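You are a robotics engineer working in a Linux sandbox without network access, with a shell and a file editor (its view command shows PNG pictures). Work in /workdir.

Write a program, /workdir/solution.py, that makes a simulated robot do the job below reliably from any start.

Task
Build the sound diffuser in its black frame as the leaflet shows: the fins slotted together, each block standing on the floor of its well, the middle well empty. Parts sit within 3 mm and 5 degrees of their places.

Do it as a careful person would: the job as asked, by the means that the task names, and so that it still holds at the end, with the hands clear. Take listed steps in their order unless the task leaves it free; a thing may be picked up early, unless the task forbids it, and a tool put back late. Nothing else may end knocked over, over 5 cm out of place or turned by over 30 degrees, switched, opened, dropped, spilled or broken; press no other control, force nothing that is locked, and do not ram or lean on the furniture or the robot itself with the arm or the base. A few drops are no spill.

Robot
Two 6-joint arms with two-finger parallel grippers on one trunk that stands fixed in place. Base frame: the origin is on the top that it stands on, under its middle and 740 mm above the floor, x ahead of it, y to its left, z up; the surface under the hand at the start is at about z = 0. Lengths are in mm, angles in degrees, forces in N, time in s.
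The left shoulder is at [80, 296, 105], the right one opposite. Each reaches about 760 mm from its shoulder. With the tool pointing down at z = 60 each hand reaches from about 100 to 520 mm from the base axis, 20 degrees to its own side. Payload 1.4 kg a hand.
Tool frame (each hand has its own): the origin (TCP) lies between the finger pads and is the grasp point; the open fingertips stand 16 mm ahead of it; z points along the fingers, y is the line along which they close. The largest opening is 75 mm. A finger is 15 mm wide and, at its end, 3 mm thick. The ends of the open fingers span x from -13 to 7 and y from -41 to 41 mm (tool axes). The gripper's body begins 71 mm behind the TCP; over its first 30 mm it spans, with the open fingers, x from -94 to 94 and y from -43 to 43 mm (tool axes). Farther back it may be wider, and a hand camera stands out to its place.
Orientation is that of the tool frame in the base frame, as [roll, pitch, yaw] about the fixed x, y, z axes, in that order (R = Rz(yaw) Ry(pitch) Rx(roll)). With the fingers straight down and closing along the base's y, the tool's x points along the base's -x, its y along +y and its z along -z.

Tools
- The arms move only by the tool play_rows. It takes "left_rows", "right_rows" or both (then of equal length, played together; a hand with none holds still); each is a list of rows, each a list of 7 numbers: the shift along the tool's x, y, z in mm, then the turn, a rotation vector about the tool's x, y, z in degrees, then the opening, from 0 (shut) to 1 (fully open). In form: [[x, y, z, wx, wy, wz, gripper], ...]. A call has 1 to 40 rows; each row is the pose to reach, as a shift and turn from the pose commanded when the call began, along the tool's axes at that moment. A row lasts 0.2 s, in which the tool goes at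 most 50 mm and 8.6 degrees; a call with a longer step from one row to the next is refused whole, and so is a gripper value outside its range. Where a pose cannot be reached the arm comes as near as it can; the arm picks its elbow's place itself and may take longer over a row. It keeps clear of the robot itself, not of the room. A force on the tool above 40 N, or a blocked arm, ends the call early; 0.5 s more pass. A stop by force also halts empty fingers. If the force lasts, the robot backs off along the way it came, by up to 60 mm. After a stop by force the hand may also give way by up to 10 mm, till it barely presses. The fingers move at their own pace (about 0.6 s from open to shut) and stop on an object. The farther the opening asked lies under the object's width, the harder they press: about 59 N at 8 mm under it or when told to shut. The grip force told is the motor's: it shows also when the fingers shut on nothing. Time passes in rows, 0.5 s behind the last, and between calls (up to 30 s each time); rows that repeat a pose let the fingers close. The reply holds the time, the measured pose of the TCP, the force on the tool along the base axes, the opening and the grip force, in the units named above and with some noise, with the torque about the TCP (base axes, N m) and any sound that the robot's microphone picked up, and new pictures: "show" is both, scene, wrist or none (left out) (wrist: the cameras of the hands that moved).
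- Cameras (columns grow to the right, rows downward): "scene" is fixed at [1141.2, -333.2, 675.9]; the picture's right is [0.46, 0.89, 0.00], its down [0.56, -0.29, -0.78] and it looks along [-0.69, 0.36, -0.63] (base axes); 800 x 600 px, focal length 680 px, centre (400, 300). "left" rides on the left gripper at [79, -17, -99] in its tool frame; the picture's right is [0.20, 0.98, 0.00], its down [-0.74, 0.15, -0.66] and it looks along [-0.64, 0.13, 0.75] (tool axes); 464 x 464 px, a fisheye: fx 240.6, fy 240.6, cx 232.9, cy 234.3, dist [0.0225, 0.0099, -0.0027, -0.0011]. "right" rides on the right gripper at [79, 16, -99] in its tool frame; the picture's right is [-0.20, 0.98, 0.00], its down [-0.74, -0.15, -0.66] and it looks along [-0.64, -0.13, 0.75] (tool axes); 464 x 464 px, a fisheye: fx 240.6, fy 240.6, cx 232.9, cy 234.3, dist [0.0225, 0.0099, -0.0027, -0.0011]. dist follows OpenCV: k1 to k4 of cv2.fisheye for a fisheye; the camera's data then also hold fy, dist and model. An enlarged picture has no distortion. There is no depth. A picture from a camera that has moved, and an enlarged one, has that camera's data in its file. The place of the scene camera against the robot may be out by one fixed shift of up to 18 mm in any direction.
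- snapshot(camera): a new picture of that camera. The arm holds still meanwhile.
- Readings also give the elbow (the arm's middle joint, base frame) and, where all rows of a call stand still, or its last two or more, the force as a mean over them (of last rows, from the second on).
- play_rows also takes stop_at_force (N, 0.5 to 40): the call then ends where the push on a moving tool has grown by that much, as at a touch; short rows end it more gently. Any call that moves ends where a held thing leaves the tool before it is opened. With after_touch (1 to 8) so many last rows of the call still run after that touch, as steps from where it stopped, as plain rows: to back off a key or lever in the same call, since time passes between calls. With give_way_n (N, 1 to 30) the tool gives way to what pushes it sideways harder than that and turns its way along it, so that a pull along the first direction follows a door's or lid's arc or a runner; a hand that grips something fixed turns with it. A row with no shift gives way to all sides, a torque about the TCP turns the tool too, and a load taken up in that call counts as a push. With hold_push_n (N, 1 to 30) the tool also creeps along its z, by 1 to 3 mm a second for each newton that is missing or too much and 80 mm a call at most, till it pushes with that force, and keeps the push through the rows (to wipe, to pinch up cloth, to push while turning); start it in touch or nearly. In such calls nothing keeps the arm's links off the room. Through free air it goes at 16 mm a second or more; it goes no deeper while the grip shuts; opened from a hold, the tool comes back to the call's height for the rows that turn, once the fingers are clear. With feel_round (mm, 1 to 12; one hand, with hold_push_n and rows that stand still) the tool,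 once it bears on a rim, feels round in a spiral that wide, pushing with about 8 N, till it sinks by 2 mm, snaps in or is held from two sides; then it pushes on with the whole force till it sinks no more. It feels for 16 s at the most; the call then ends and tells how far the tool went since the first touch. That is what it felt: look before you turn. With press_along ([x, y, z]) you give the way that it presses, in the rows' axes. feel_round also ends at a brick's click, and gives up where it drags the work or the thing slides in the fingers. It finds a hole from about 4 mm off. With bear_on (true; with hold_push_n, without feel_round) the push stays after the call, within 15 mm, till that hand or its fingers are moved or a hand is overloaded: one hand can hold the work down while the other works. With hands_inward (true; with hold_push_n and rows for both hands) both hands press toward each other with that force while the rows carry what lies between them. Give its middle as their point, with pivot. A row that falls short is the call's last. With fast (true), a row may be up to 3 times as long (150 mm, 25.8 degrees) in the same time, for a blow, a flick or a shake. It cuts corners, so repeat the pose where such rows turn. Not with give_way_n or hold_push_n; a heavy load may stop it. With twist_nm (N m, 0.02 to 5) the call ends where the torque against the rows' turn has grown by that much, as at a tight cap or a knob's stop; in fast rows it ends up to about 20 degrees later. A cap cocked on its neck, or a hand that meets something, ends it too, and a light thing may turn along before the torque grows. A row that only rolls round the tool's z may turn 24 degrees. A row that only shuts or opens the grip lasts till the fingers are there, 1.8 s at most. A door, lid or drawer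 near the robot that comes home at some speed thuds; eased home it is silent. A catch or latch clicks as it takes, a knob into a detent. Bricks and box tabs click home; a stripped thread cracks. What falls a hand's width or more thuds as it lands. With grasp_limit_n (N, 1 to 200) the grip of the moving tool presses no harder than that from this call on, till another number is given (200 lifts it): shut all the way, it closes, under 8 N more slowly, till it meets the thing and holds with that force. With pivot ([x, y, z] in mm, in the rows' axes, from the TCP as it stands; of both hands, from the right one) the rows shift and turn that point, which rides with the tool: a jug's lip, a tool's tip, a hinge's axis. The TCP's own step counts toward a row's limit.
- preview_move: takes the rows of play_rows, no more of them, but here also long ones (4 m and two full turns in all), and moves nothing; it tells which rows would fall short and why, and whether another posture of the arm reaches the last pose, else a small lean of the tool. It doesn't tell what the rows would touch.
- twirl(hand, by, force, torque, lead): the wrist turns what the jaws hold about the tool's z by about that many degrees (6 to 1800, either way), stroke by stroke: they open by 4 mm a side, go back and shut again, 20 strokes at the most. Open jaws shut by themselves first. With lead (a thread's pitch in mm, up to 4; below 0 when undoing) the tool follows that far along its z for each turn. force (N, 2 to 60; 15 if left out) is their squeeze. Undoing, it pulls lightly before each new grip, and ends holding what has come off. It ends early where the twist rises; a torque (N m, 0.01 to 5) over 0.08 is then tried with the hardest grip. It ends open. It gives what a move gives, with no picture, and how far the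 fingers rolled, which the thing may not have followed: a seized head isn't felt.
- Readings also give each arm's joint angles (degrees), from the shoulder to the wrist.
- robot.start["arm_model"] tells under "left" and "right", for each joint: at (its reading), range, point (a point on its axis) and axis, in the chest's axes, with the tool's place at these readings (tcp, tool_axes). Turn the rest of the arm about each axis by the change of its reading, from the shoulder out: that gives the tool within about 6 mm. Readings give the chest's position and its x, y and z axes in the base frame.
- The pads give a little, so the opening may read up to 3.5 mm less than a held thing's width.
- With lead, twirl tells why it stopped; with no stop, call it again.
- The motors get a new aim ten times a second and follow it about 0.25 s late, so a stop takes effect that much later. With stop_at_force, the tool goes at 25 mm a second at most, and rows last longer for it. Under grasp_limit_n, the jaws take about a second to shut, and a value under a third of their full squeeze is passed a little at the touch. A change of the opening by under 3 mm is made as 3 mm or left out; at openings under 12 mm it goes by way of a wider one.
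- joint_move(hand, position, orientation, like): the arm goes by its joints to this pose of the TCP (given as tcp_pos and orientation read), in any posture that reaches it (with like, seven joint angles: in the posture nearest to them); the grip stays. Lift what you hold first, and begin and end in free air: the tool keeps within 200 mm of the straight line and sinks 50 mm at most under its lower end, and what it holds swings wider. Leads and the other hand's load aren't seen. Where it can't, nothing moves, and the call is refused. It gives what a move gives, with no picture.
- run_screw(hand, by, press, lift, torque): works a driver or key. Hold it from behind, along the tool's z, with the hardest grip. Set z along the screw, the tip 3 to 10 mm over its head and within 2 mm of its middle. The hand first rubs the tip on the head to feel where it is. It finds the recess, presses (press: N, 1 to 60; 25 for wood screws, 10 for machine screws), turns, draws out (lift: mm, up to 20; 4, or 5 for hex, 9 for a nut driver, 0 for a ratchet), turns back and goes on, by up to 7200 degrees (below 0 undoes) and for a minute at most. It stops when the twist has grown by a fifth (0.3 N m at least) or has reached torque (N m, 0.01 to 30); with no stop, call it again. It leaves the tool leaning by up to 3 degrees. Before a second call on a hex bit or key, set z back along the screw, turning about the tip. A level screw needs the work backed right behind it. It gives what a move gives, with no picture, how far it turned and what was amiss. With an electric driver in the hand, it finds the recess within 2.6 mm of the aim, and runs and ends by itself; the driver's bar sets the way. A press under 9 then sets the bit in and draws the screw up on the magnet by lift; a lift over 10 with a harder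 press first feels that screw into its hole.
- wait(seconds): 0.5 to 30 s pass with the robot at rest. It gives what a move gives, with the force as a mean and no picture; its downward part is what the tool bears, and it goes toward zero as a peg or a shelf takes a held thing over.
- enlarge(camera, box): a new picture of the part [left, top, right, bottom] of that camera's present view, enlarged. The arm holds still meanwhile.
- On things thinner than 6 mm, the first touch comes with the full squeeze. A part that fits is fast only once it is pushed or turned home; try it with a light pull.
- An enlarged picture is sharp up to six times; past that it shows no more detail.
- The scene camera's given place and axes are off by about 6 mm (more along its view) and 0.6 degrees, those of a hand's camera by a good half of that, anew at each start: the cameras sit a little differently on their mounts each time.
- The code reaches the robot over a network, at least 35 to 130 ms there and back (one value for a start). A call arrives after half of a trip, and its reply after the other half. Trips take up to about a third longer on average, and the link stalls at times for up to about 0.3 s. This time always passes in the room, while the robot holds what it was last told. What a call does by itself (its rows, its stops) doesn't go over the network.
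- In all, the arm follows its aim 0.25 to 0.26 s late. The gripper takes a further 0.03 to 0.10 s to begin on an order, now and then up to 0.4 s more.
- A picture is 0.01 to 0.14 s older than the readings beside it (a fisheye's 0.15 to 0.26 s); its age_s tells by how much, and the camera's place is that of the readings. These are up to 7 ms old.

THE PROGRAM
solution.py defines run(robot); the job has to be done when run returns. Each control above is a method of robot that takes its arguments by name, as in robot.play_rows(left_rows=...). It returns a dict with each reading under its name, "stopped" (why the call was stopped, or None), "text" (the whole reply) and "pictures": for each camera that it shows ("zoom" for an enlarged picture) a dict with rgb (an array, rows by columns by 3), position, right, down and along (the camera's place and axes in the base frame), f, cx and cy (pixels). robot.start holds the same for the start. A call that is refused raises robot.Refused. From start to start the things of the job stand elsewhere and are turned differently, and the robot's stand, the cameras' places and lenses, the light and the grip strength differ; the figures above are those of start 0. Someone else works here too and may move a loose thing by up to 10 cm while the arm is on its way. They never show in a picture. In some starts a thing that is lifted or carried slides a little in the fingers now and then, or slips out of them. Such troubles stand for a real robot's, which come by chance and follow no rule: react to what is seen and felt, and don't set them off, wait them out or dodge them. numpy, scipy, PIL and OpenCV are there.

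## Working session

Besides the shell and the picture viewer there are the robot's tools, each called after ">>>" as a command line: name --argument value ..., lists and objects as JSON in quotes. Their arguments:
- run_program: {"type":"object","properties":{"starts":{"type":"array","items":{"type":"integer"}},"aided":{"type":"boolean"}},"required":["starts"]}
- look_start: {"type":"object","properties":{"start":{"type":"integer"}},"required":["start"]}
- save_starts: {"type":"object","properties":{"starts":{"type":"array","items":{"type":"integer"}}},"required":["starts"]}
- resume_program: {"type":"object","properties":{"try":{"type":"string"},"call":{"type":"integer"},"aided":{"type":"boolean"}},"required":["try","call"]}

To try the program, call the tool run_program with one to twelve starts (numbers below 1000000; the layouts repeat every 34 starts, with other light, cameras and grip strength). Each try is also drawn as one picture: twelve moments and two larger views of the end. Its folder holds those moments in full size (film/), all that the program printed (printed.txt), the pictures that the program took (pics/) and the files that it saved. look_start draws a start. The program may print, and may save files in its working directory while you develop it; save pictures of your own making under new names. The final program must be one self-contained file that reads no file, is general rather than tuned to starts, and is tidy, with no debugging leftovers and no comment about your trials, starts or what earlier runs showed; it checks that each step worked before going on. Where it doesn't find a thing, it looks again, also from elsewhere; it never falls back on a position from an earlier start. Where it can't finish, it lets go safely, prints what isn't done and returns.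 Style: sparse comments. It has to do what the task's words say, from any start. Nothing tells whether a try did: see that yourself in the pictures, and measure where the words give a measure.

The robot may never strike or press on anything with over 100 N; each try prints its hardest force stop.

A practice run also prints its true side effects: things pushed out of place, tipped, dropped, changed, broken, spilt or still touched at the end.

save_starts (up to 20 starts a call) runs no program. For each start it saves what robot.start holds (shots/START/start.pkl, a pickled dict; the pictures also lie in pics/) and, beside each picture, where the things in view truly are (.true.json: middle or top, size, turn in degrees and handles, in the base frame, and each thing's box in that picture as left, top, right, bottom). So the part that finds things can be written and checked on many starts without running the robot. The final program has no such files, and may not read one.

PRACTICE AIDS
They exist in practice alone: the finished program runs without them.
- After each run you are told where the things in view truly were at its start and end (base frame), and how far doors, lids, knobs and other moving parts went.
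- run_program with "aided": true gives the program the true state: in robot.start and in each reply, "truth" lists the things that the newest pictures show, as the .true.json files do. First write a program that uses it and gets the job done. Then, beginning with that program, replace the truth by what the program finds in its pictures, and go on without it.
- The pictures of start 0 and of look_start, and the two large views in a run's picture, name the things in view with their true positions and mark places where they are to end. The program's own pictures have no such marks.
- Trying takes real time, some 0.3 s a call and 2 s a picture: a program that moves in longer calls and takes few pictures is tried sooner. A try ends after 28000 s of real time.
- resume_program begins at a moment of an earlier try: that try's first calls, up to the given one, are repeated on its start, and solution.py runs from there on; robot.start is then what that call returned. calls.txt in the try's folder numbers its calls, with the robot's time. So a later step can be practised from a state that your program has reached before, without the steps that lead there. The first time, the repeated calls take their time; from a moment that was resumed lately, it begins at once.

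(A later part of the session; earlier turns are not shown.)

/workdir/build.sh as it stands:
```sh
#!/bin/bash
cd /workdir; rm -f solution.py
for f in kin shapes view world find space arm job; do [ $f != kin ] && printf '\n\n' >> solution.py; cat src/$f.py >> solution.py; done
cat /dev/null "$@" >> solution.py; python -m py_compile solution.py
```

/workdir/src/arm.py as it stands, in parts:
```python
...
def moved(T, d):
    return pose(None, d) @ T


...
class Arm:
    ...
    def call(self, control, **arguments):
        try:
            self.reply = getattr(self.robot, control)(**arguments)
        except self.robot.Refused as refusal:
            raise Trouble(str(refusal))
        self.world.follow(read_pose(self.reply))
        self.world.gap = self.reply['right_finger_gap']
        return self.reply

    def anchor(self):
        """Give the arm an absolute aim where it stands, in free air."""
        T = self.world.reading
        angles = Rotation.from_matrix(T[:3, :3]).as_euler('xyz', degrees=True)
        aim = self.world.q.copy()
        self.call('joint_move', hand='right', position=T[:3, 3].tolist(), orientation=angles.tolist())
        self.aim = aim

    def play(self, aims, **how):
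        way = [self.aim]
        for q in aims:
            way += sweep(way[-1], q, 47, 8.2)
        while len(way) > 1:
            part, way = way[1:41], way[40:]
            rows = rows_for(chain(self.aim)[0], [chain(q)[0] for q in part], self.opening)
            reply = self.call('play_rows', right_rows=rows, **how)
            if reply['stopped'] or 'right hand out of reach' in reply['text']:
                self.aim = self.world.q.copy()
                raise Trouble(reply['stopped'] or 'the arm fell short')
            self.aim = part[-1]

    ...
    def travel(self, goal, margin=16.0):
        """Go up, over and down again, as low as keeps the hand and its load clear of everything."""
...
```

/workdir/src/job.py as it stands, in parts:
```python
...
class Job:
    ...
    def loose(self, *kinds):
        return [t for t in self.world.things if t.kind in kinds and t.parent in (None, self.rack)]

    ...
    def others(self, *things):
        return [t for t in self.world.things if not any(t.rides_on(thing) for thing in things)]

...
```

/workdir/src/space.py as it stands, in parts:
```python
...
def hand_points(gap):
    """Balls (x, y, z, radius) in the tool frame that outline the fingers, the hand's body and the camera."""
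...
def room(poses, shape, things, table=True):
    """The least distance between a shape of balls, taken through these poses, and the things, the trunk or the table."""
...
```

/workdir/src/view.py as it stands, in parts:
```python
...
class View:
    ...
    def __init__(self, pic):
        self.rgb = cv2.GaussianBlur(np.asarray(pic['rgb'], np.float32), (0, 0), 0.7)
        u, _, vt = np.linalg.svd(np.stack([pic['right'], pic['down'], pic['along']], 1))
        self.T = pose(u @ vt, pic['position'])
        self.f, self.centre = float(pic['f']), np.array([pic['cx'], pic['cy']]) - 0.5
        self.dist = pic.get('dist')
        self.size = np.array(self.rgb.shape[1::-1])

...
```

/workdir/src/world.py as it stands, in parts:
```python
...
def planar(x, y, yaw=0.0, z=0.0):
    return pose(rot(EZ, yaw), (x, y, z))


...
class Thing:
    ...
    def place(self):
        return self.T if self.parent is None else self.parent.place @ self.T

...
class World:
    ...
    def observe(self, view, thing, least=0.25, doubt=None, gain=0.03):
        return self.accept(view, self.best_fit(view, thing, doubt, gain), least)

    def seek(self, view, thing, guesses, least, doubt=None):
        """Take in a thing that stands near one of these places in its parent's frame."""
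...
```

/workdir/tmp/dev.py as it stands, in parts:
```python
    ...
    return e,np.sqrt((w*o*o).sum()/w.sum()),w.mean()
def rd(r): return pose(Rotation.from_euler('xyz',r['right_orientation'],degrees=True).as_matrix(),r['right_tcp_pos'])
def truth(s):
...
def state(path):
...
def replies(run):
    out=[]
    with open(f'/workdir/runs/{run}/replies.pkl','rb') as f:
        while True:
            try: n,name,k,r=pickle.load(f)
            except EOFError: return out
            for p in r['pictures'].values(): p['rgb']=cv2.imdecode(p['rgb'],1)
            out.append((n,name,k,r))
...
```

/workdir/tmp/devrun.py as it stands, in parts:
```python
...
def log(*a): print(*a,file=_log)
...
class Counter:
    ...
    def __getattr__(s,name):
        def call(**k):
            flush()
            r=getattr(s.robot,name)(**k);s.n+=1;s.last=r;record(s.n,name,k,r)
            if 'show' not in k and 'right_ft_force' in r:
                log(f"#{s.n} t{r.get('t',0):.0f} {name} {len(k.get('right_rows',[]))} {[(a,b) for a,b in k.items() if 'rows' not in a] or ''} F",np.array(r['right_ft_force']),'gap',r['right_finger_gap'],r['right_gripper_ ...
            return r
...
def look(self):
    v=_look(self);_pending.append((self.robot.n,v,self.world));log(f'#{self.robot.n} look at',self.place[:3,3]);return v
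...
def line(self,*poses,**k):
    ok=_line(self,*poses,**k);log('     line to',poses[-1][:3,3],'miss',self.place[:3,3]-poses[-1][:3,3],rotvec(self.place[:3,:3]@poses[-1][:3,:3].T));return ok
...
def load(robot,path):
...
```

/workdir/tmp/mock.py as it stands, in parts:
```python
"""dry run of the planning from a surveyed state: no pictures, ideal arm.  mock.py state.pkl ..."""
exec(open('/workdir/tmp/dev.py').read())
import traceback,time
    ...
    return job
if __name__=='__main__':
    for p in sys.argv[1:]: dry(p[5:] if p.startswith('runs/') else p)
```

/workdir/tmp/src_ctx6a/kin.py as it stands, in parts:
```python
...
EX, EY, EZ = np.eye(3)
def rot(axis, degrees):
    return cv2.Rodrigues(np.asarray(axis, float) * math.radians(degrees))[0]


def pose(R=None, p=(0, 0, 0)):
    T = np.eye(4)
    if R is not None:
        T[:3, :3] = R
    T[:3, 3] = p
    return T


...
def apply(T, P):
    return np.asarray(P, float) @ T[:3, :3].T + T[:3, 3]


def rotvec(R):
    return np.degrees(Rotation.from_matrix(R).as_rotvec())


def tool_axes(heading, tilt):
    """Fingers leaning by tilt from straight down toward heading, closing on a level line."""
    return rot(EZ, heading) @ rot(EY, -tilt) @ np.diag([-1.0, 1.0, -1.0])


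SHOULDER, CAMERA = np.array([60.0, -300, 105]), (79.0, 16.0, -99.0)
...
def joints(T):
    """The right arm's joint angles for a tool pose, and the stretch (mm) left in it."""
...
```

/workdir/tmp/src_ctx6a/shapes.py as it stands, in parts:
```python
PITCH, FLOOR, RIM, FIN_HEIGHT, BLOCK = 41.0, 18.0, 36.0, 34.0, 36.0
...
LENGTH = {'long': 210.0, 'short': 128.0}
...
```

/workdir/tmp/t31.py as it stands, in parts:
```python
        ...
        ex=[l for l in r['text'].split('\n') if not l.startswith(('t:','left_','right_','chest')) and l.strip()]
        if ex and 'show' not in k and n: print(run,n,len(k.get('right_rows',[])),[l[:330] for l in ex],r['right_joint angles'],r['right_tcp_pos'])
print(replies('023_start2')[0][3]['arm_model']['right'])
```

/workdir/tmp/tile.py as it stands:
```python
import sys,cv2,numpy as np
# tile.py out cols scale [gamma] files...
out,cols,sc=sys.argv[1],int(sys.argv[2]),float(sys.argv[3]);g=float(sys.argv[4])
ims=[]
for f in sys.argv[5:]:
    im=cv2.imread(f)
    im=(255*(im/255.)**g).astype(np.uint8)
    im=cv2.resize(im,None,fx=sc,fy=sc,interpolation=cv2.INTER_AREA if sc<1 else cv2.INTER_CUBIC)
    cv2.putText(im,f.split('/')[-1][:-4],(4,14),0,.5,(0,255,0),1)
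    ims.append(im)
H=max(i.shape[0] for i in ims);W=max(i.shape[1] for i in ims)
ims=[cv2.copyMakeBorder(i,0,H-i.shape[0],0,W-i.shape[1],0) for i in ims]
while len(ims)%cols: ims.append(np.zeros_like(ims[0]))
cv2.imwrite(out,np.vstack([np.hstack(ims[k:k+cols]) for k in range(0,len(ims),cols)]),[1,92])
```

View /workdir/tmp/a.png

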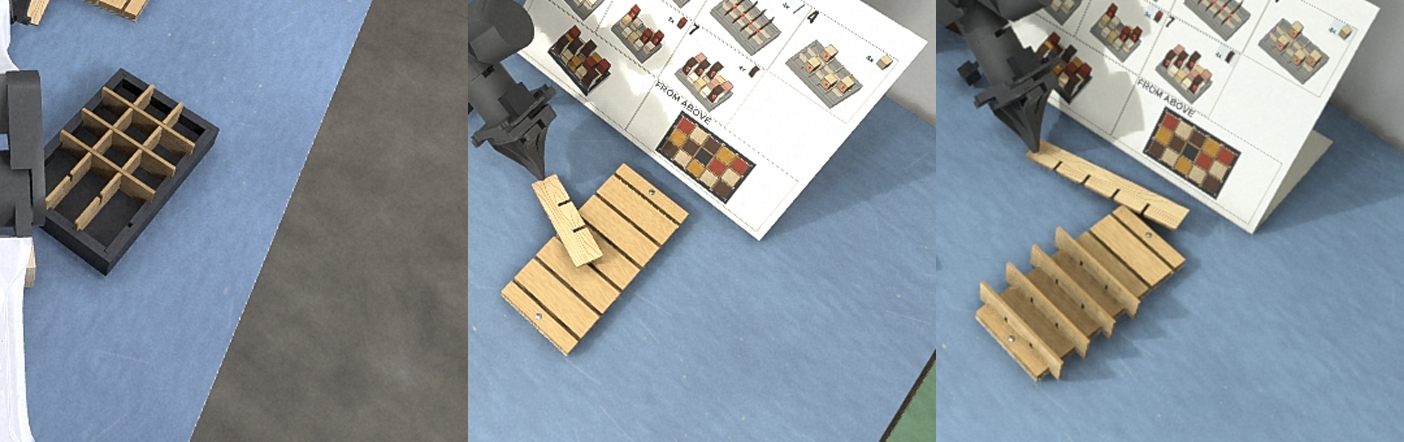

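```bash
cd /workdir && cat > tmp/pulls.py <<'E'
import re,sys,glob
for f in sorted(glob.glob(f'runs/{sys.argv[1]}_start*/log.txt')):
    L=open(f).read().split('\n')
    for i,l in enumerate(L):
        if 'settled miss' in l:
            nums=lambda s:[float(x) for x in re.findall(r'-?\d+\.?\d*',s)]
            pre=next(L[j] for j in range(i,0,-1) if 'line to' in L[j]);a=nums(pre);b=nums(l)
            post=[(j,L[j]) for j in range(i,min(i+8,len(L))) if 'line to' in L[j]]
            c=nums(post[0][1]);F=nums(L[post[0][0]-1].split(' F ')[1])
            pulled=c[0]>a[0]-300 and abs(c[2]-a[2])<12
            s=f'{f[14:16]:3} y{a[1]:5.0f} first dz{a[5]:5.1f} dx{a[3]:5.1f} | settled dx{b[0]:5.1f} dy{b[1]:5.1f} dz{b[2]:5.1f}'
            if pulled:
                d=nums(post[1][1]) if len(post)>1 else [0]*6
                s+=f' | pull {a[0]-c[0]:3.0f} miss {c[3]:5.1f} {c[4]:5.1f} {c[5]:5.1f} pitch{c[7]:5.1f} F{F[0]:5.1f} gap{F[3]:4.1f} | regrip {d[3]:5.1f} {d[4]:5.1f} {d[5]:5.1f}'
            print(s)
E
python tmp/pulls.py 031
```

```text
0/  y   35 first dz  2.0 dx -2.2 | settled dx  0.2 dy -0.5 dz  0.3 | pull  32 miss   5.3  -1.5   3.2 pitch -1.1 F  7.8 gap 2.6 | regrip  -1.2   3.0   0.8
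0/  y   71 first dz  1.6 dx -3.3 | settled dx -2.7 dy -3.4 dz-20.2 | pull  65 miss   4.6  -0.7   4.4 pitch -1.4 F  6.5 gap 3.0 | regrip  -1.0   2.9   4.2
0/  y -117 first dz  3.0 dx -1.0 | settled dx  0.8 dy  0.8 dz  0.7
0/  y  -79 first dz  2.2 dx -0.5 | settled dx -0.2 dy  0.2 dz -0.2
0/  y  -41 first dz  1.6 dx -1.5 | settled dx  0.2 dy  0.0 dz  1.6 | pull  20 miss   4.7  -1.5   5.0 pitch -1.2 F  4.4 gap 2.6 | regrip  -4.3   1.3  -7.2
0/  y   -4 first dz  0.8 dx -2.5 | settled dx  1.1 dy  0.7 dz  0.7 | pull  44 miss   9.4  -2.4   7.0 pitch -2.3 F  8.3 gap 2.6 | regrip   1.7   0.9   8.5
1/  y   40 first dz  2.7 dx -2.5 | settled dx -0.1 dy  0.1 dz  0.2 | pull  59 miss  12.8  -3.8   8.0 pitch -2.8 F 10.2 gap 2.6 | regrip   0.1  -0.6   1.8
1/  y   74 first dz  7.1 dx -1.5 | settled dx  0.2 dy -0.0 dz -4.5 | pull  92 miss  11.8  -6.4   8.6 pitch -2.2 F  5.4 gap 3.0 | regrip   1.1   0.8   2.0
1/  y -111 first dz  1.8 dx -1.0 | settled dx  0.8 dy -0.5 dz -0.4 | pull  14 miss   3.4  -1.6   2.1 pitch -1.0 F 12.3 gap 3.0 | regrip  -0.9   2.6  -1.0
1/  y  -73 first dz  3.2 dx -0.4 | settled dx  0.4 dy -0.9 dz -0.1 | pull  29 miss   4.2  -1.5   1.9 pitch -1.1 F  7.0 gap 3.0 | regrip  -0.7   1.6   2.6
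1/  y  -36 first dz 10.3 dx -0.1 | settled dx  0.0 dy -0.4 dz -3.0 | pull  47 miss   6.8  -2.5   0.1 pitch -1.4 F  7.9 gap 3.0 | regrip   1.4   0.3   6.1
1/  y   -2 first dz  6.7 dx  0.1 | settled dx -1.9 dy -2.5 dz -5.9 | pull  71 miss   8.8  -2.9  10.4 pitch -2.5 F  8.3 gap 3.0 | regrip   0.5  -0.8   3.7
2/  y   40 first dz  0.6 dx -1.4 | settled dx  0.5 dy  0.4 dz -0.0 | pull  44 miss  10.5  -1.3   4.2 pitch -2.0 F  8.1 gap 2.9 | regrip   3.0  -1.6   1.3
2/  y   76 first dz  2.0 dx -2.5 | settled dx -0.1 dy -1.3 dz -1.0 | pull  80 miss   4.9  -0.9   0.1 pitch -0.6 F  5.7 gap 2.9 | regrip   1.9  -0.6   1.8
2/  y -110 first dz  2.6 dx  0.6 | settled dx -0.5 dy -0.1 dz -3.4
2/  y  -72 first dz -1.3 dx  0.1 | settled dx  0.3 dy  0.3 dz  0.4 | pull  17 miss   3.0  -0.4   2.1 pitch -0.7 F  7.6 gap 2.9 | regrip  -0.7   2.2  -0.4
2/  y  -34 first dz  2.3 dx -1.0 | settled dx  0.6 dy  0.4 dz -0.3 | pull  35 miss   3.7  -0.8   1.8 pitch -0.8 F  7.8 gap 2.9 | regrip  -0.6   0.7   1.1
2/  y    2 first dz  3.2 dx  0.8 | settled dx  2.3 dy  1.3 dz  6.3 | pull  59 miss  11.8  -1.3  15.2 pitch -2.9 F  9.3 gap 2.6 | regrip  -0.1  -1.9   1.3
3/  y   43 first dz  2.5 dx -2.6 | settled dx  0.1 dy -1.4 dz -0.9 | pull  32 miss   4.2  -1.2   1.7 pitch -0.7 F  2.4 gap 2.8 | regrip  -0.9   2.8   1.7
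3/  y   78 first dz  3.8 dx -2.7 | settled dx -0.1 dy  0.5 dz -0.2 | pull  65 miss  13.2  -4.5   6.9 pitch -2.6 F 12.7 gap 2.8 | regrip   0.0  -2.0  -0.9
3/  y -109 first dz  1.5 dx -1.6 | settled dx  0.5 dy -0.8 dz  0.1
3/  y  -71 first dz  2.9 dx -1.5 | settled dx -0.7 dy -1.1 dz -1.1
3/  y  -33 first dz  2.9 dx -1.6 | settled dx  0.3 dy  0.1 dz  0.6 | pull  23 miss   4.3  -0.6   2.5 pitch -1.0 F  8.2 gap 2.8 | regrip  -0.8   2.2   0.8
3/  y    4 first dz  2.8 dx -1.8 | settled dx -0.1 dy -1.0 dz  0.2 | pull  47 miss  10.1  -1.5   6.1 pitch -2.2 F  3.9 gap 2.8 | regrip   0.7  -2.5   1.6
4/  y   38 first dz  2.3 dx -2.9 | settled dx  1.6 dy -0.2 dz -1.3 | pull  38 miss   2.8  -0.7   0.4 pitch -0.6 F  1.9 gap 3.1 | regrip  -2.6   1.9   1.7
4/  y   74 first dz  3.3 dx -2.8 | settled dx  0.6 dy -1.3 dz -0.6 | pull  71 miss  12.8  -5.0   6.5 pitch -2.5 F  1.2 gap 2.9 | regrip  -0.7  -0.3   3.1
4/  y -114 first dz  3.5 dx -1.4 | settled dx -0.3 dy -1.0 dz -2.8
4/  y  -76 first dz  1.9 dx -2.4 | settled dx -0.3 dy  0.4 dz -1.0 | pull   8 miss   3.4  -0.7   1.9 pitch -0.8 F  5.3 gap 2.9 | regrip  -2.0   4.1   0.4
4/  y  -38 first dz  3.1 dx -1.7 | settled dx  1.5 dy -1.5 dz  7.2 | pull  29 miss   6.4  -0.1   7.8 pitch -1.9 F  6.6 gap 2.8 | regrip  -0.6   3.7   4.4
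4/  y   -1 first dz  3.2 dx -1.8 | settled dx -0.8 dy  1.4 dz  0.0 | pull  50 miss   7.5  -1.9   3.8 pitch -1.7 F  7.3 gap 2.9 | regrip   0.1   0.9   5.6
5/  y   34 first dz  2.0 dx -2.3 | settled dx  0.7 dy -0.1 dz -2.8 | pull  41 miss   2.2  -1.4  -3.1 pitch -0.2 F  6.1 gap 3.1 | regrip  -1.7   3.0  -0.8
5/  y   68 first dz -0.3 dx -3.1 | settled dx  0.6 dy -1.4 dz -5.6 | pull  74 miss  11.9  -6.8   4.0 pitch -2.2 F  8.7 gap 3.1 | regrip  -0.2   0.3  -1.9
5/  y -119 first dz  1.7 dx -0.4 | settled dx -0.4 dy  1.0 dz  1.7
5/  y  -81 first dz  1.9 dx -1.0 | settled dx  0.4 dy  1.3 dz -0.6 | pull  11 miss   3.7  -2.0   1.9 pitch -0.8 F  8.6 gap 2.9 | regrip  -1.1   2.1   0.9
5/  y  -43 first dz  1.8 dx -1.0 | settled dx  1.3 dy  0.2 dz  1.5 | pull  32 miss   4.6  -0.7   3.8 pitch -1.0 F  0.9 gap 2.7 | regrip  -1.3   2.3   1.7
5/  y   -7 first dz  4.2 dx -0.3 | settled dx -0.1 dy -1.4 dz -4.2 | pull  53 miss   7.9  -2.4   7.6 pitch -1.9 F  7.6 gap 2.9 | regrip  -0.7   0.3   5.1
6/  y   32 first dz  2.3 dx -1.9 | settled dx  0.6 dy -0.5 dz -0.5 | pull  35 miss   4.8  -0.6   2.5 pitch -0.9 F  7.4 gap 3.1 | regrip  -1.2   3.5   0.2
6/  y   68 first dz  2.0 dx -2.0 | settled dx  0.2 dy  0.7 dz  0.6 | pull  65 miss  13.3  -5.4   8.8 pitch -2.4 F  6.7 gap 2.7 | regrip  -1.1   0.2  -1.8
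6/  y -120 first dz  2.9 dx -0.5 | settled dx  0.2 dy  0.6 dz -1.8
6/  y  -82 first dz  3.3 dx -0.7 | settled dx  0.8 dy -0.4 dz -1.1
6/  y  -44 first dz  2.7 dx -1.1 | settled dx  0.1 dy -1.0 dz  1.6 | pull  23 miss   2.8  -0.7   4.8 pitch -1.1 F  9.9 gap 2.7 | regrip  -1.1   2.1   0.8
6/  y   -7 first dz  4.1 dx -0.4 | settled dx -0.4 dy  0.4 dz  1.3 | pull  44 miss   7.2  -1.6   5.5 pitch -1.5 F  8.2 gap 2.7 | regrip   1.7   0.3   6.9
7/  y   43 first dz-14.3 dx -5.5 | settled dx -5.3 dy -2.0 dz-12.1 | pull  59 miss   9.2  -2.8   0.9 pitch -2.1 F  6.6 gap 3.0 | regrip  -0.1  -0.3   1.8
7/  y   77 first dz -1.7 dx -2.6 | settled dx  0.6 dy  0.7 dz  3.6 | pull  95 miss   0.9  -2.2  -5.4 pitch  0.7 F  7.6 gap 2.8 | regrip  -3.4  -3.2 -12.0
```

```bash
cd /workdir && cat > tmp/t50.py <<'E'
exec(open('tmp/dev.py').read())
def show(run,a,b):
    R=replies(run)
    for n,name,k,r in R[a:b]:
        T=rd(r);q=np.array(r['right_joint angles'])[[0,1,3,4,5,6]]
        print(n,name,len(k.get('right_rows',[])),np.round(k.get('right_rows',[[0]*7])[-1][:6],1),'q',q,'p',T[:3,3],'cam z',apply(T,CAMERA)[2].round(1),'F',r['right_ft_force'],r['right_finger_gap'],[l for l in r['text'].split('\n') if 'reach' in l or 'short' in l])
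import sys
show(sys.argv[1],int(sys.argv[2]),int(sys.argv[3]))
E
grep -n -B6 "settled miss.*-20" runs/031_start0/log.txt | cut -c1-120; grep -n -B6 "settled miss.*-12" runs/031_start7/log.txt | cut -c1-120
```

```text
217-     fit rack q0.50 n297 [ 0.43 -1.36 -0.31] [ 0.03 -0.14 -0.15]
218-     fit long q0.51 n35 [ 0.17 -0.39 -0.1 ] [ 0.01 -0.1  -0.15]
219-#57 t112 play_rows 8  F [-8.7 -6.6 -0.7] gap 24.1 0.1 
220-     line to [644.01  71.46  39.64] miss [-3.29  1.91  1.58] [ 0.11 -0.44  0.16]
221-#58 t113 play_rows 1  F [-8.3 -6.2  0.4] gap 24.1 0.0 
222-#59 t114 play_rows 1  F [10.9  7.6 -0.7] gap 24.1 0.0 
223:     settled miss [ -2.72  -3.37 -20.21] [-1.2   1.62 -0.01]
149-     fit rack q0.47 n354 [ 2.74 -0.58  0.3 ] [-0.16 -0.35 -0.46]
150-     fit long q0.40 n35 [-0.17 -0.1  -0.07] [-0.02 -0.07 -0.14]
151-#30 t63 play_rows 8  F [-7.7 -5.8 -0.3] gap 25.6 0.1 
152-     line to [666.59  43.44  39.64] miss [ -5.47   1.31 -14.29] [-1.27  1.92  0.38]
153-#31 t64 play_rows 1  F [ 7.   4.4 -0.3] gap 25.6 0.1 
154-#32 t64 play_rows 1  F [-11.2  -7.    1.5] gap 25.6 0.2 
155:     settled miss [ -5.27  -1.98 -12.13] [-1.21  1.59  0.15]
```

```bash
cd /workdir && python tmp/t50.py 031_start0 56 63; echo; python tmp/t50.py 031_start7 29 36; echo;  python tmp/t50.py 031_start7 71 81
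```

```text
56 play_rows 1 [0. 0. 0. 0. 0. 0.] q [ 38.5  62.8  39.5  20.1 116.7  24.9] p [628.7  78.4  74.6] cam z 55.8 F [-6.6, -5.0, -1.0] 24.1 []
57 play_rows 8 [14.7 -8.4 29.   0.   1.4 -0.6] q [ 37.5  70.5  30.1  21.1 116.   24. ] p [647.3  78.5  51.8] cam z 31.8 F [-8.7, -6.6, -0.7] 24.1 []
58 play_rows 1 [ 0.1 -3.   2.7  0.2  0.4 -0. ] q [ 37.   73.6  22.8  24.8 115.5  24. ] p [653.   77.6  56.9] cam z 36.6 F [-8.3, -6.2, 0.4] 24.1 []
59 play_rows 1 [-13.4   5.4  -7.9  -0.5  -2.2   0.8] q [ 37.1  73.4  27.6  23.  115.6  23.9] p [647.2  74.9  29.8] cam z 14.1 F [10.9, 7.6, -0.7] 24.1 []
60 play_rows 1 [0. 0. 0. 0. 0. 0.] q [ 37.1  71.7  28.9  21.5 115.6  24.2] p [649.2  76.9  44.7] cam z 25.9 F [4.0, 3.1, 0.3] 3.3 []
61 play_rows 13 [ 31.3   8.  -57.9  -0.    0.9   0.8] q [ 41.4  53.1  62.9   7.1 119.6  27.3] p [588.8  79.6  52.4] cam z 33.2 F [6.5, 4.6, 0.2] 3.0 []
62 play_rows 1 [0. 0. 0. 0. 0. 0.] q [ 41.4  53.1  62.9   7.1 119.6  27.3] p [588.7  79.5  52.1] cam z 32.9 F [5.3, 3.9, -0.7] 3.0 []

29 play_rows 1 [0. 0. 0. 0. 0. 0.] q [ 34.7  60.8  44.6  21.3 113.6  15.4] p [636.4  31.5  55.1] cam z 42.9 F [-4.5, -3.8, 0.1] 25.6 []
30 play_rows 8 [11.3 -4.5 32.4 -0.2  1.2 -1. ] q [ 33.8  74.1  25.8  28.9 113.   14.8] p [654.8  32.5  15.9] cam z 7.9 F [-7.7, -5.8, -0.3] 25.6 []
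31 play_rows 1 [-14.4  -2.3  -3.5  -0.2  -2.    1.1] q [ 33.6  71.7  27.   25.3 113.2  14.8] p [665.3  35.8  46.2] cam z 29.3 F [7.0, 4.4, -0.3] 25.6 []
32 play_rows 1 [40.  -8.   9.1  1.5  5.4 -2.2] q [ 33.6  71.6  30.5  26.4 113.   14.7] p [654.7  29.3  18.1] cam z 9.5 F [-11.2, -7.0, 1.5] 25.6 []
33 play_rows 1 [0. 0. 0. 0. 0. 0.] q [ 33.6  72.2  29.3  26.8 112.5  14.8] p [654.9  31.4  18.8] cam z 10.3 F [-1.8, -0.1, 2.5] 3.2 []
34 play_rows 11 [  0.7  15.5 -62.   -0.9  -4.1   2.4] q [ 36.2  53.7  64.8   7.5 115.9  17.3] p [610.2  27.8  28.6] cam z 13.8 F [6.6, 2.6, -1.3] 3.0 []
35 play_rows 1 [0. 0. 0. 0. 0. 0.] q [ 36.3  53.7  65.5   7.6 116.   17.3] p [607.5  26.2  23.6] cam z 10.2 F [0.6, -1.8, -3.3] 3.0 []

71 play_rows 1 [0. 0. 0. 0. 0. 0.] q [33.6 61.9 44.9 15.1 99.4 14. ] p [640.7  65.6  53.3] cam z 40.0 F [0.8, 0.3, 2.2] 24.0 []
72 play_rows 8 [ 3.3 -9.9 27.8 -3.4  0.5  0.6] q [31.9 72.2 30.4 19.7 95.1 13.3] p [660.2  67.5  25.8] cam z 15.2 F [-4.7, -3.2, 0.1] 24.0 []
73 play_rows 1 [-3.1 -1.8  0.6 -0.1 -0.6  0.2] q [31.7 73.2 26.8 20.6 95.  13.3] p [666.2  68.9  38.1] cam z 24.0 F [5.4, 3.4, 1.2] 24.0 []
74 play_rows 1 [11.4 -2.5  1.3  0.3  1.1 -0.1] q [31.5 69.8 35.7 14.6 94.5 13.6] p [663.6  67.   30.8] cam z 15.9 F [-12.9, -8.5, 0.6] 24.0 []
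75 play_rows 1 [0. 0. 0. 0. 0. 0.] q [31.6 70.  35.9 17.2 94.9 13.7] p [656.8  63.1  18.9] cam z 10.0 F [-16.9, -7.6, 1.3] 3.8 []
76 play_rows 19 [ 35.3  39.5 -79.8   0.2  -1.3   0.9] q [37.  47.4 78.5 -2.  99.3 16.6] p [566.7  63.8  19.4] cam z 11.4 F [7.6, 6.1, -2.1] 2.8 []
77 play_rows 1 [0. 0. 0. 0. 0. 0.] q [37.  47.3 78.8 -2.1 99.3 16.6] p [565.7  63.5  19. ] cam z 11.3 F [4.1, 4.1, -0.2] 2.8 []
78 play_rows 1 [0. 0. 0. 0. 0. 0.] q [37.  47.2 79.  -2.5 99.4 16.6] p [566.   63.8  19.2] cam z 10.8 F [3.8, 2.4, -1.1] 14.0 []
79 play_rows 6 [ 2.5 -1.7 17.4 22.8  6.9 -2.4] q [ 42.   68.7  32.6  38.9 122.3  23.3] p [577.8  67.2  14.3] cam z 17.4 F [-3.8, -3.6, 0.2] 14.0 []
80 play_rows 1 [0. 0. 0. 0. 0. 0.] q [ 42.1  68.3  33.7  37.5 122.5  23.4] p [579.   68.2  14.5] cam z 16.0 F [3.9, 2.7, -0.5] 0.0 []
```

```bash
cd /workdir && cat > tmp/t51.py <<'E'
exec(open('tmp/dev.py').read())
def aims(run):
    R=replies(run);C=None;out=[]
    for n,name,k,r in R:
        if name=='joint_move': C=pose(Rotation.from_euler('xyz',k['orientation'],degrees=True).as_matrix(),k['position'])
        elif name=='start': C=rd(r)
        elif 'right_rows' in k:
            row=k['right_rows'][-1];C=C@pose(Rotation.from_rotvec(np.radians(row[3:6])).as_matrix(),row[:3])
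        if 'right_tcp_pos' in r: out.append((n,name,k,r,C))
    return out
if __name__=='__main__':
  run=sys.argv[1];A=aims(run)
  for a,b in zip(sys.argv[2::2],sys.argv[3::2]):
    for n,name,k,r,C in A:
        if int(a)<=n<int(b):
            q=joints(rd(r))[0];qa,st=joints(C)
            print(n,len(k.get('right_rows',[])),f"t{r['t']:.1f}",'q',q[1:4],'aim',qa[1:4],'slack',(qa-q),f'stretch {st:.1f} z {rd(r)[2,3]:.1f} aimz {C[2,3]:.1f}')
    print()
E
python tmp/t51.py 031_start0 56 63;python tmp/t51.py 031_start7 29 36 71 81; python tmp/t51.py 031_start2 184 193
```

```text
56 1 t109.9 q [62.9  39.3  20.24] aim [63.44 39.53 18.88] slack [ 0.2   0.54  0.22 -1.36  0.51 -0.39] stretch 13.0 z 74.6 aimz 71.0
57 8 t112.2 q [70.34 30.35 20.95] aim [73.43 25.1  24.36] slack [-0.3   3.1  -5.24  3.42 -0.57 -0.24] stretch 2.5 z 51.8 aimz 43.5
58 1 t113.0 q [73.4  23.3  24.49] aim [75.81 20.4  27.13] slack [-0.21  2.4  -2.9   2.64 -0.35 -0.23] stretch 0.9 z 56.9 aimz 41.7
59 1 t113.8 q [73.53 27.26 23.28] aim [71.54 27.02 22.44] slack [ 0.05 -1.99 -0.24 -0.85  0.19 -0.24] stretch 3.5 z 29.8 aimz 57.8
60 1 t114.8 q [71.44 29.41 21.24] aim [71.54 27.02 22.44] slack [ 0.04  0.1  -2.39  1.2   0.25 -0.44] stretch 3.5 z 44.7 aimz 57.8
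61 13 t118.0 q [53.09 62.9   7.13] aim [52.07 63.38  7.66] slack [ 0.25 -1.02  0.48  0.53 -0.39  0.33] stretch 47.6 z 52.4 aimz 58.3
62 1 t118.8 q [53.13 62.88  7.17] aim [52.07 63.38  7.66] slack [ 0.23 -1.06  0.5   0.49 -0.5   0.29] stretch 47.6 z 52.1 aimz 58.3

29 1 t60.2 q [60.79 44.5  21.38] aim [61.53 44.36 20.41] slack [ 0.24  0.74 -0.15 -0.98  0.7   0.51] stretch 18.3 z 55.1 aimz 50.9
30 8 t62.6 q [73.92 26.22 28.64] aim [72.68 27.81 26.67] slack [-0.35 -1.24  1.6  -1.97 -0.38 -0.37] stretch 3.9 z 15.9 aimz 24.0
31 1 t63.5 q [71.73 26.81 25.42] aim [70.72 30.02 24.13] slack [-0.48 -1.01  3.21 -1.29 -0.58 -0.42] stretch 5.2 z 46.2 aimz 38.0
32 1 t64.4 q [71.76 30.24 26.46] aim [72.41 31.72 26.73] slack [-0.62  0.64  1.48  0.27 -0.46 -0.27] stretch 6.3 z 18.1 aimz -0.7
33 1 t65.4 q [72.04 29.55 26.7 ] aim [72.41 31.72 26.73] slack [-0.61  0.37  2.17  0.03  0.16 -0.32] stretch 6.3 z 18.8 aimz -0.7
34 11 t68.2 q [53.66 64.83  7.47] aim [52.52 64.42 10.51] slack [ 0.79 -1.14 -0.42  3.04  0.07  0.5 ] stretch 49.6 z 28.6 aimz 35.4
35 1 t68.9 q [53.67 65.47  7.64] aim [52.52 64.42 10.51] slack [ 0.76 -1.14 -1.05  2.86  0.05  0.51] stretch 49.6 z 23.6 aimz 35.4

71 1 t120.9 q [61.95 44.77 15.15] aim [63.06 44.82 14.96] slack [ 0.29  1.11  0.05 -0.19  0.42 -0.25] stretch 18.8 z 53.3 aimz 40.7
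72 8 t123.2 q [72.18 30.46 19.73] aim [72.87 29.9  19.66] slack [-0.28  0.69 -0.56 -0.07 -0.57 -0.35] stretch 5.1 z 25.8 aimz 22.0
73 1 t123.9 q [73.29 26.66 20.71] aim [72.87 29.9  19.03] slack [-0.31 -0.43  3.23 -1.68 -0.48 -0.35] stretch 5.1 z 38.1 aimz 24.0
74 1 t124.9 q [69.76 35.75 14.63] aim [71.69 33.83 17.42] slack [-0.19  1.92 -1.91  2.78 -0.14 -0.66] stretch 7.9 z 30.8 aimz 13.4
75 1 t126.1 q [70.11 35.64 17.34] aim [71.69 33.83 17.42] slack [-0.3   1.58 -1.81  0.08 -0.54 -0.78] stretch 7.9 z 18.9 aimz 13.4
76 19 t130.5 q [47.4  78.55 -2.02] aim [45.94 79.23 -3.06] slack [ 0.37 -1.46  0.68 -1.03  0.75  0.38] stretch 81.9 z 19.4 aimz 33.3
77 1 t131.2 q [47.26 78.81 -2.03] aim [45.94 79.23 -3.06] slack [ 0.33 -1.32  0.41 -1.02  0.73  0.37] stretch 81.9 z 19.0 aimz 33.3
78 1 t132.2 q [47.21 79.13 -2.64] aim [45.94 79.23 -3.06] slack [ 0.34 -1.26  0.1  -0.42  0.77  0.39] stretch 81.9 z 19.2 aimz 33.3
79 6 t134.1 q [68.82 32.24 39.13] aim [68.71 31.5  38.68] slack [ 0.33 -0.11 -0.74 -0.45  0.8   0.51] stretch 6.2 z 14.3 aimz 21.8
80 1 t135.0 q [68.16 33.93 37.34] aim [68.71 31.5  38.68] slack [ 0.27  0.56 -2.43  1.34  0.49  0.42] stretch 6.2 z 14.5 aimz 21.8

184 1 t338.1 q [61.3  44.52 16.03] aim [61.55 46.1  14.85] slack [ 0.3   0.26  1.59 -1.18  0.56  0.39] stretch 20.4 z 62.5 aimz 51.5
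185 8 t340.5 q [71.54 29.26 20.61] aim [71.39 30.99 20.05] slack [-0.14 -0.15  1.73 -0.57 -0.48 -0.39] stretch 5.8 z 42.5 aimz 32.8
186 1 t341.3 q [71.02 31.96 19.22] aim [70.48 33.29 18.97] slack [-0.13 -0.54  1.33 -0.25 -0.24 -0.42] stretch 7.5 z 32.5 aimz 29.6
187 1 t342.1 q [70.91 30.15 19.8 ] aim [70.1  30.86 19.68] slack [-0.11 -0.82  0.71 -0.12  0.15 -0.33] stretch 5.7 z 45.7 aimz 50.4
188 1 t343.1 q [71.34 28.97 21.09] aim [70.1  30.86 19.68] slack [-0.03 -1.25  1.89 -1.42 -0.78 -0.86] stretch 5.7 z 45.7 aimz 50.4
189 13 t346.3 q [52.38 65.14  2.44] aim [51.44 66.57  4.09] slack [ 0.72 -0.94  1.42  1.65 -0.26 -0.19] stretch 53.8 z 52.8 aimz 47.3
190 1 t347.1 q [52.42 65.16  2.43] aim [51.44 66.57  4.09] slack [ 0.69 -0.98  1.41  1.67 -0.39 -0.22] stretch 53.8 z 52.3 aimz 47.3
191 1 t348.3 q [52.45 65.18  2.18] aim [51.44 66.57  4.09] slack [ 0.74 -1.01  1.39  1.92 -0.56 -0.26] stretch 53.8 z 52.7 aimz 47.3
192 4 t349.7 q [58.13 54.13 13.58] aim [59.29 53.12 14.12] slack [ 0.28  1.16 -1.01  0.54  0.6  -0.31] stretch 30.1 z 40.8 aimz 34.1
```

```bash
cd /workdir && cat > tmp/t52.py <<'E'
exec(open('tmp/dev.py').read())
for st in ('031_start1/state009.pkl','031_start7/state009.pkl'):
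  job=state(st);w=job.world
  for fin in job.loose(*LENGTH)[2:]:
    half=LENGTH[fin.kind]/2
    for roll in (90,-90):
      for tilt in (55,62,70):
        out=[]
        for heading in (0,15,30):
            R=tool_axes(heading,tilt)@rot(EZ,roll)
            low=np.array((0.5,3*np.sign(-R[2,1]),16))
            T=fin.place@pose(R,(25-half,0,FIN_HEIGHT)-R@low)
            T2=moved(T,(-80,0,0))
            q,s=joints(T);r=room([T,T2],hand_points(0)[hand_points(0)[:,2]<-20],job.others(fin))
            out.append(f'h{heading} s{s:5.1f} J4 {q[3]:4.0f} J6 {q[5]:4.0f} room {r:4.0f}')
        print(st[9:11],fin.kind,fin.place[1,3].round(),roll,tilt,' | '.join(out))
E
python tmp/t52.py | head -24
```

```text
1/ short -32.0 90 55 h0 s 17.2 J4   18 J6  103 room   19 | h15 s 16.6 J4   16 J6   92 room   17 | h30 s  0.6 J4   29 J6   81 room   16
1/ short -32.0 90 62 h0 s 37.0 J4    1 J6  101 room    7 | h15 s 36.9 J4   -1 J6   92 room    7 | h30 s 20.6 J4    5 J6   83 room    7
1/ short -32.0 90 70 h0 s 54.5 J4  -16 J6   98 room   -6 | h15 s 54.6 J4  -18 J6   91 room   -6 | h30 s 38.1 J4  -13 J6   85 room   -6
1/ short -32.0 -90 55 h0 s-23.9 J4   35 J6  -71 room   19 | h15 s  3.9 J4   24 J6  -83 room   19 | h30 s 17.7 J4   16 J6  -94 room   19
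1/ short -32.0 -90 62 h0 s -4.6 J4   25 J6  -74 room    7 | h15 s 24.0 J4    4 J6  -84 room    7 | h30 s 38.0 J4   -1 J6  -93 room    7
1/ short -32.0 -90 70 h0 s 12.5 J4   -0 J6  -78 room   -6 | h15 s 41.5 J4  -14 J6  -86 room   -6 | h30 s 55.6 J4  -18 J6  -92 room   -6
1/ short 6.0 90 55 h0 s  1.0 J4   30 J6  106 room   19 | h15 s  3.4 J4   24 J6   94 room   17 | h30 s -9.8 J4   31 J6   83 room   16
1/ short 6.0 90 62 h0 s 20.6 J4    7 J6  103 room    7 | h15 s 23.6 J4    3 J6   93 room    7 | h30 s 10.2 J4   10 J6   84 room    7
1/ short 6.0 90 70 h0 s 38.0 J4  -11 J6  100 room   -6 | h15 s 41.2 J4  -14 J6   93 room   -6 | h30 s 27.7 J4  -10 J6   86 room   -6
1/ short 6.0 -90 55 h0 s-44.6 J4   35 J6  -69 room   17 | h15 s-14.6 J4   31 J6  -81 room   19 | h30 s  1.8 J4   26 J6  -92 room   19
1/ short 6.0 -90 62 h0 s-25.6 J4   25 J6  -72 room    7 | h15 s  5.3 J4   13 J6  -82 room    7 | h30 s 22.0 J4    4 J6  -91 room    7
1/ short 6.0 -90 70 h0 s -8.5 J4   13 J6  -77 room   -6 | h15 s 22.6 J4   -7 J6  -84 room   -6 | h30 s 39.6 J4  -14 J6  -91 room   -6
1/ long 44.0 90 55 h0 s 17.1 J4   21 J6  109 room   19 | h15 s 24.1 J4   14 J6   97 room   19 | h30 s 15.0 J4   17 J6   86 room   19
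1/ long 44.0 90 62 h0 s 36.6 J4    3 J6  106 room    7 | h15 s 44.3 J4   -3 J6   96 room    7 | h30 s 35.2 J4   -1 J6   87 room    7
1/ long 44.0 90 70 h0 s 54.0 J4  -14 J6  102 room   -6 | h15 s 62.0 J4  -19 J6   94 room   -5 | h30 s 52.9 J4  -17 J6   88 room   -6
1/ long 44.0 -90 55 h0 s-35.5 J4   37 J6  -66 room   14 | h15 s -2.0 J4   33 J6  -78 room   19 | h30 s 18.5 J4   15 J6  -89 room   19
1/ long 44.0 -90 62 h0 s-16.8 J4   28 J6  -69 room    7 | h15 s 17.8 J4    7 J6  -80 room    7 | h30 s 38.8 J4   -2 J6  -89 room    7
1/ long 44.0 -90 70 h0 s  0.3 J4   13 J6  -74 room   -6 | h15 s 35.2 J4  -11 J6  -82 room   -6 | h30 s 56.5 J4  -18 J6  -89 room   -6
1/ long 82.0 90 55 h0 s -4.2 J4   36 J6  112 room    7 | h15 s  5.6 J4   23 J6   99 room   17 | h30 s -0.8 J4   31 J6   88 room   16
1/ long 82.0 90 62 h0 s 15.0 J4   12 J6  108 room    2 | h15 s 25.6 J4    3 J6   98 room    7 | h30 s 19.4 J4    5 J6   88 room    7
1/ long 82.0 90 70 h0 s 32.2 J4   -7 J6  104 room   -6 | h15 s 43.1 J4  -14 J6   96 room   -6 | h30 s 37.0 J4  -13 J6   89 room   -6
1/ long 82.0 -90 55 h0 s-60.6 J4   38 J6  -63 room   -8 | h15 s-25.2 J4   33 J6  -76 room    3 | h30 s -2.5 J4   31 J6  -87 room   19
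1/ long 82.0 -90 62 h0 s-42.2 J4   28 J6  -67 room  -10 | h15 s -5.7 J4   23 J6  -78 room   -0 | h30 s 17.7 J4    6 J6  -87 room    7
1/ long 82.0 -90 70 h0 s-25.2 J4   16 J6  -73 room  -10 | h15 s 11.6 J4   -1 J6  -81 room   -6 | h30 s 35.2 J4  -13 J6  -88 room   -6
```

```bash
cd /workdir && cat > tmp/exp10.py <<'E'
def drag(job,fin,pull,press,depth=25,tilt=65):
    arm,world=job.arm,job.world;half=LENGTH[fin.kind]/2
    R=tool_axes(15,tilt)@rot(EZ,90)
    def at(x,z): return fin.place@pose(R,(depth-half+x,0,FIN_HEIGHT+z)-R@(0.5,3*np.sign(-R[2,1]),16))
    log('=== drag',fin.kind,fin.T[:3,3],pull,press)
    arm.opening=0
    arm.travel(at(0,22))
    v=arm.look();world.observe(v,job.rack);world.observe(v,fin)
    arm.line(at(0,8),at(0,-press),mm=5,learn=0)
    arm.look()
    arm.line(at(-pull,-press),mm=6,learn=0)
    arm.look()
    arm.line(at(-pull,22),mm=8,learn=0)
    v=arm.look();world.observe(v,job.rack)
    ok=world.seek(v,fin,[fin.T@planar(-x,0) for x in range(0,pull+10,4)],0.3,((2,0,1),(0,2,0)))
    log('=== dragged',ok,fin.T[:3,3],rotvec(fin.T[:3,:3]))
    arm.robot.snapshot(camera='scene')
def main(robot):
    job=load(robot,'031_start7/state069.pkl')
    fins=sorted(job.loose(*LENGTH),key=lambda f:-f.place[1,3])
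    for fin,pull,press in zip(fins,(100,75,55,40),(7,4,10,7)):
        drag(job,fin,pull,press)
E
./build.sh tmp/devrun.py tmp/exp10.py; grep -n "^69\|^ *69" runs/031_start7/calls.txt | cut -c1-150
```

```text
69:69 116.5 s play_rows
```

>>> resume_program --try "031_start7" --call 69

```text
start 7: the program ran to its end; ended at 167 s after 36 calls; force stops 0; side effects: none; picture: runs/032_start7/film.png
truly, at the start (base frame, mm): diffuser frame middle [512.0, -30.0, 18.0], turned 9.0 degrees; long fin middle [760.0, 37.0, 22.0], turned 0.0 degrees; long fin middle [760.0, 75.0, 22.0], turned 0.0 degrees; short fin middle [760.0, -115.0, 22.0], turned 0.0 degrees; short fin middle [760.0, -77.0, 22.0], turned 0.0 degrees; short fin middle [760.0, -39.0, 22.0], turned 0.0 degrees; short fin middle [760.0, -1.0, 22.0], turned 0.0 degrees; maple diffuser block middle [411.0, -215.0, 25.0], turned 32.0 degrees; maple diffuser block middle [297.0, -174.0, 25.0], turned -25.0 degrees; maple diffuser block middle [204.0, -163.0, 25.0], turned -2.0 degrees; maple diffuser block middle [327.0, -75.0, 25.0], turned 4.0 degrees; bamboo diffuser block middle [269.0, -49.0, 34.0], turned 4.0 degrees; bamboo diffuser block middle [181.0, -28.0, 34.0], turned 4.0 degrees; bamboo diffuser block middle [112.0, -80.0, 34.0], turned -34.0 degrees; padauk diffuser block middle [322.0, 60.0, 43.0], turned 13.0 degrees; padauk diffuser block middle [256.0, 90.0, 43.0], turned 13.0 degrees
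truly, at the end (base frame, mm): diffuser frame middle [485.0, -217.0, 18.0], turned -10.0 degrees; long fin middle [489.0, -196.0, 35.0], turned -10.0 degrees; long fin middle [760.0, 75.0, 22.0], turned 0.0 degrees; short fin middle [760.0, -115.0, 22.0], turned 0.0 degrees; short fin middle [755.0, -77.0, 22.0], turned 0.0 degrees; short fin middle [753.0, -39.0, 22.0], turned 0.0 degrees; short fin middle [758.0, -1.0, 22.0], turned 0.0 degrees; maple diffuser block middle [239.0, -241.0, 25.0], turned 18.0 degrees; maple diffuser block middle [297.0, -174.0, 25.0], turned -25.0 degrees; maple diffuser block middle [204.0, -163.0, 25.0], turned -2.0 degrees; maple diffuser block middle [327.0, -75.0, 25.0], turned 4.0 degrees; bamboo diffuser block middle [269.0, -49.0, 34.0], turned 4.0 degrees; bamboo diffuser block middle [181.0, -28.0, 34.0], turned 4.0 degrees; bamboo diffuser block middle [112.0, -80.0, 34.0], turned -34.0 degrees; padauk diffuser block middle [322.0, 60.0, 43.0], turned 13.0 degrees; padauk diffuser block middle [256.0, 90.0, 43.0], turned 13.0 degrees
```

```bash
cd /workdir && cut -c1-130 runs/032_start7/log.txt | sed 's/  */ /g' | grep -v "fit long?\|fit short?" | head -48; ls runs/032_start7/*.jpg | head -20 | tr '\n' ' '; python tmp/tile.py tmp/a.png 4 0.42 1 $(ls runs/032_start7/v*.jpg | head -8)
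```

```text
=== drag long [ 0. 95. 5.] 100 7
#70 t121 play_rows 21 F [-1.3 -1.3 2.5] gap 0.0 40.4 
#71 look at [684.15 76.81 75.67]
 fit rack q0.51 n247 [-0.04 -0.52 -0.99] [-0.18 -0.02 -0.45]
 fit long q0.56 n99 [ 0.16 -0.07 -0.36] [-0.12 -0.02 -0.14]
#72 t124 play_rows 8 F [5.9 4.5 1.1] gap 0.0 40.2 
 line to [683.05 79.84 41.48] miss [1.5 0.28 5.92] [ 0.48 -0.68 -0.17]
#73 look at [684.39 79.92 46.68]
#74 t129 play_rows 17 F [ 4.7 2.7 -2.3] gap 0.0 40.9 
 line to [583.06 78.95 41.48] miss [ 0.73 0.96 -0.75] [ 0.18 -0.03 0.13]
#75 look at [583.69 79.91 40.54]
#76 t132 play_rows 4 F [ 0.8 -0.7 -2.3] gap 0.0 40.6 
 line to [583.06 78.95 70.48] miss [-0.38 0.14 -2.87] [-0.05 0.25 0.08]
#77 look at [582.68 79.09 67.51]
 fit rack q0.56 n210 [ 1.68 -0.62 0.76] [ 0.19 -0.33 -0.3 ]
=== dragged True [ 0.43 95.02 5.14] [ 0. -0.18 0. ]
=== drag short [ 0. 19. 5.] 75 4
#79 t135 play_rows 6 F [-3.7 -2. 1.2] gap 0.0 40.6 
#80 look at [724.73 4.6 74.73]
 fit rack q0.51 n479 [ 0.84 -0.44 -0.86] [-0.22 0.02 -0.05]
 fit short q0.59 n63 [-0.35 0.29 0.02] [-0.05 0.02 0.1 ]
#81 t138 play_rows 7 F [-1.9 -0.7 2.5] gap 0.0 40.7 
 line to [725.05 4.35 44.48] miss [1.05 0.07 2.5 ] [ 0.22 -0.46 -0.15]
#82 look at [726.1 4.42 47.08]
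#83 t142 play_rows 13 F [ 1.6 0. -2. ] gap 0.0 41.1 
 line to [650.05 3.73 44.48] miss [ 1.33 -1.36 -3.36] [-0.05 0.08 -0.27]
#84 look at [651.28 2.46 41.12]
#85 t144 play_rows 4 F [ 0.2 0.2 -1.5] gap 0.0 40.6 
 line to [650.05 3.73 70.48] miss [-1.21 -0.63 -3.21] [0.06 0.23 0. ]
#86 look at [648.97 3.15 67.27]
 fit rack q0.51 n351 [-0.49 -0.12 1.01] [ 0.18 -0.24 -0.15]
=== dragged True [-3.06 19.11 5.39] [ 0. -0.06 0. ]
=== drag short [ 0. -19. 5.] 55 10
#88 t147 play_rows 4 F [-9.1 -3. 0.5] gap 0.0 39.8 
#89 look at [723.68 -31.09 68.82]
 fit rack q0.49 n603 [ 0.45 -0.55 -0.86] [-0.13 0.17 0.05]
 fit short q0.53 n71 [-0. 0.42 -0.11] [-0.07 0.03 0.1 ]
#90 t150 play_rows 7 F [0.1 0.4 1.9] gap 0.0 40.5 
 line to [725.76 -33.52 38.48] miss [1.48 0.79 8.65] [ 0.3 -0.72 0.1 ]
#91 look at [727.29 -32.69 47.24]
#92 t153 play_rows 10 F [ 3.2 1.1 -0.4] gap 0.0 40.7 
 line to [670.76 -33.97 38.48] miss [ 1.1 -2.56 -2.82] [-0.16 0.22 -0.19]
#93 look at [671.69 -36.34 35.65]
#94 t155 play_rows 5 F [-0.8 -1.2 -2.7] gap 0.0 40.9 
 line to [670.76 -33.97 70.48] miss [ 0.29 -0.65 -4.69] [-0.23 0.11 -0.09]
#95 look at [671.06 -34.63 65.79]
 fit rack q0.51 n487 [-0.27 -0.6 0.56] [ 0.02 -0.12 -0.19]
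=== dragged True [ -8.31 -18.83 5.3 ] [ 0. -0. 0.]
runs/032_start7/v071.jpg runs/032_start7/v073.jpg runs/032_start7/v075.jpg runs/032_start7/v077.jpg runs/032_start7/v080.jpg runs/032_start7/v082.jpg runs/032_start7/v084.jpg runs/032_start7/v086.jpg runs/032_start7/v089.jpg runs/032_start7/v091.jpg runs/032_start7/v093.jpg runs/032_start7/v095.jpg runs/032_start7/v098.jpg runs/032_start7/v100.jpg runs/032_start7/v102.jpg runs/032_start7/v104.jpg 
```

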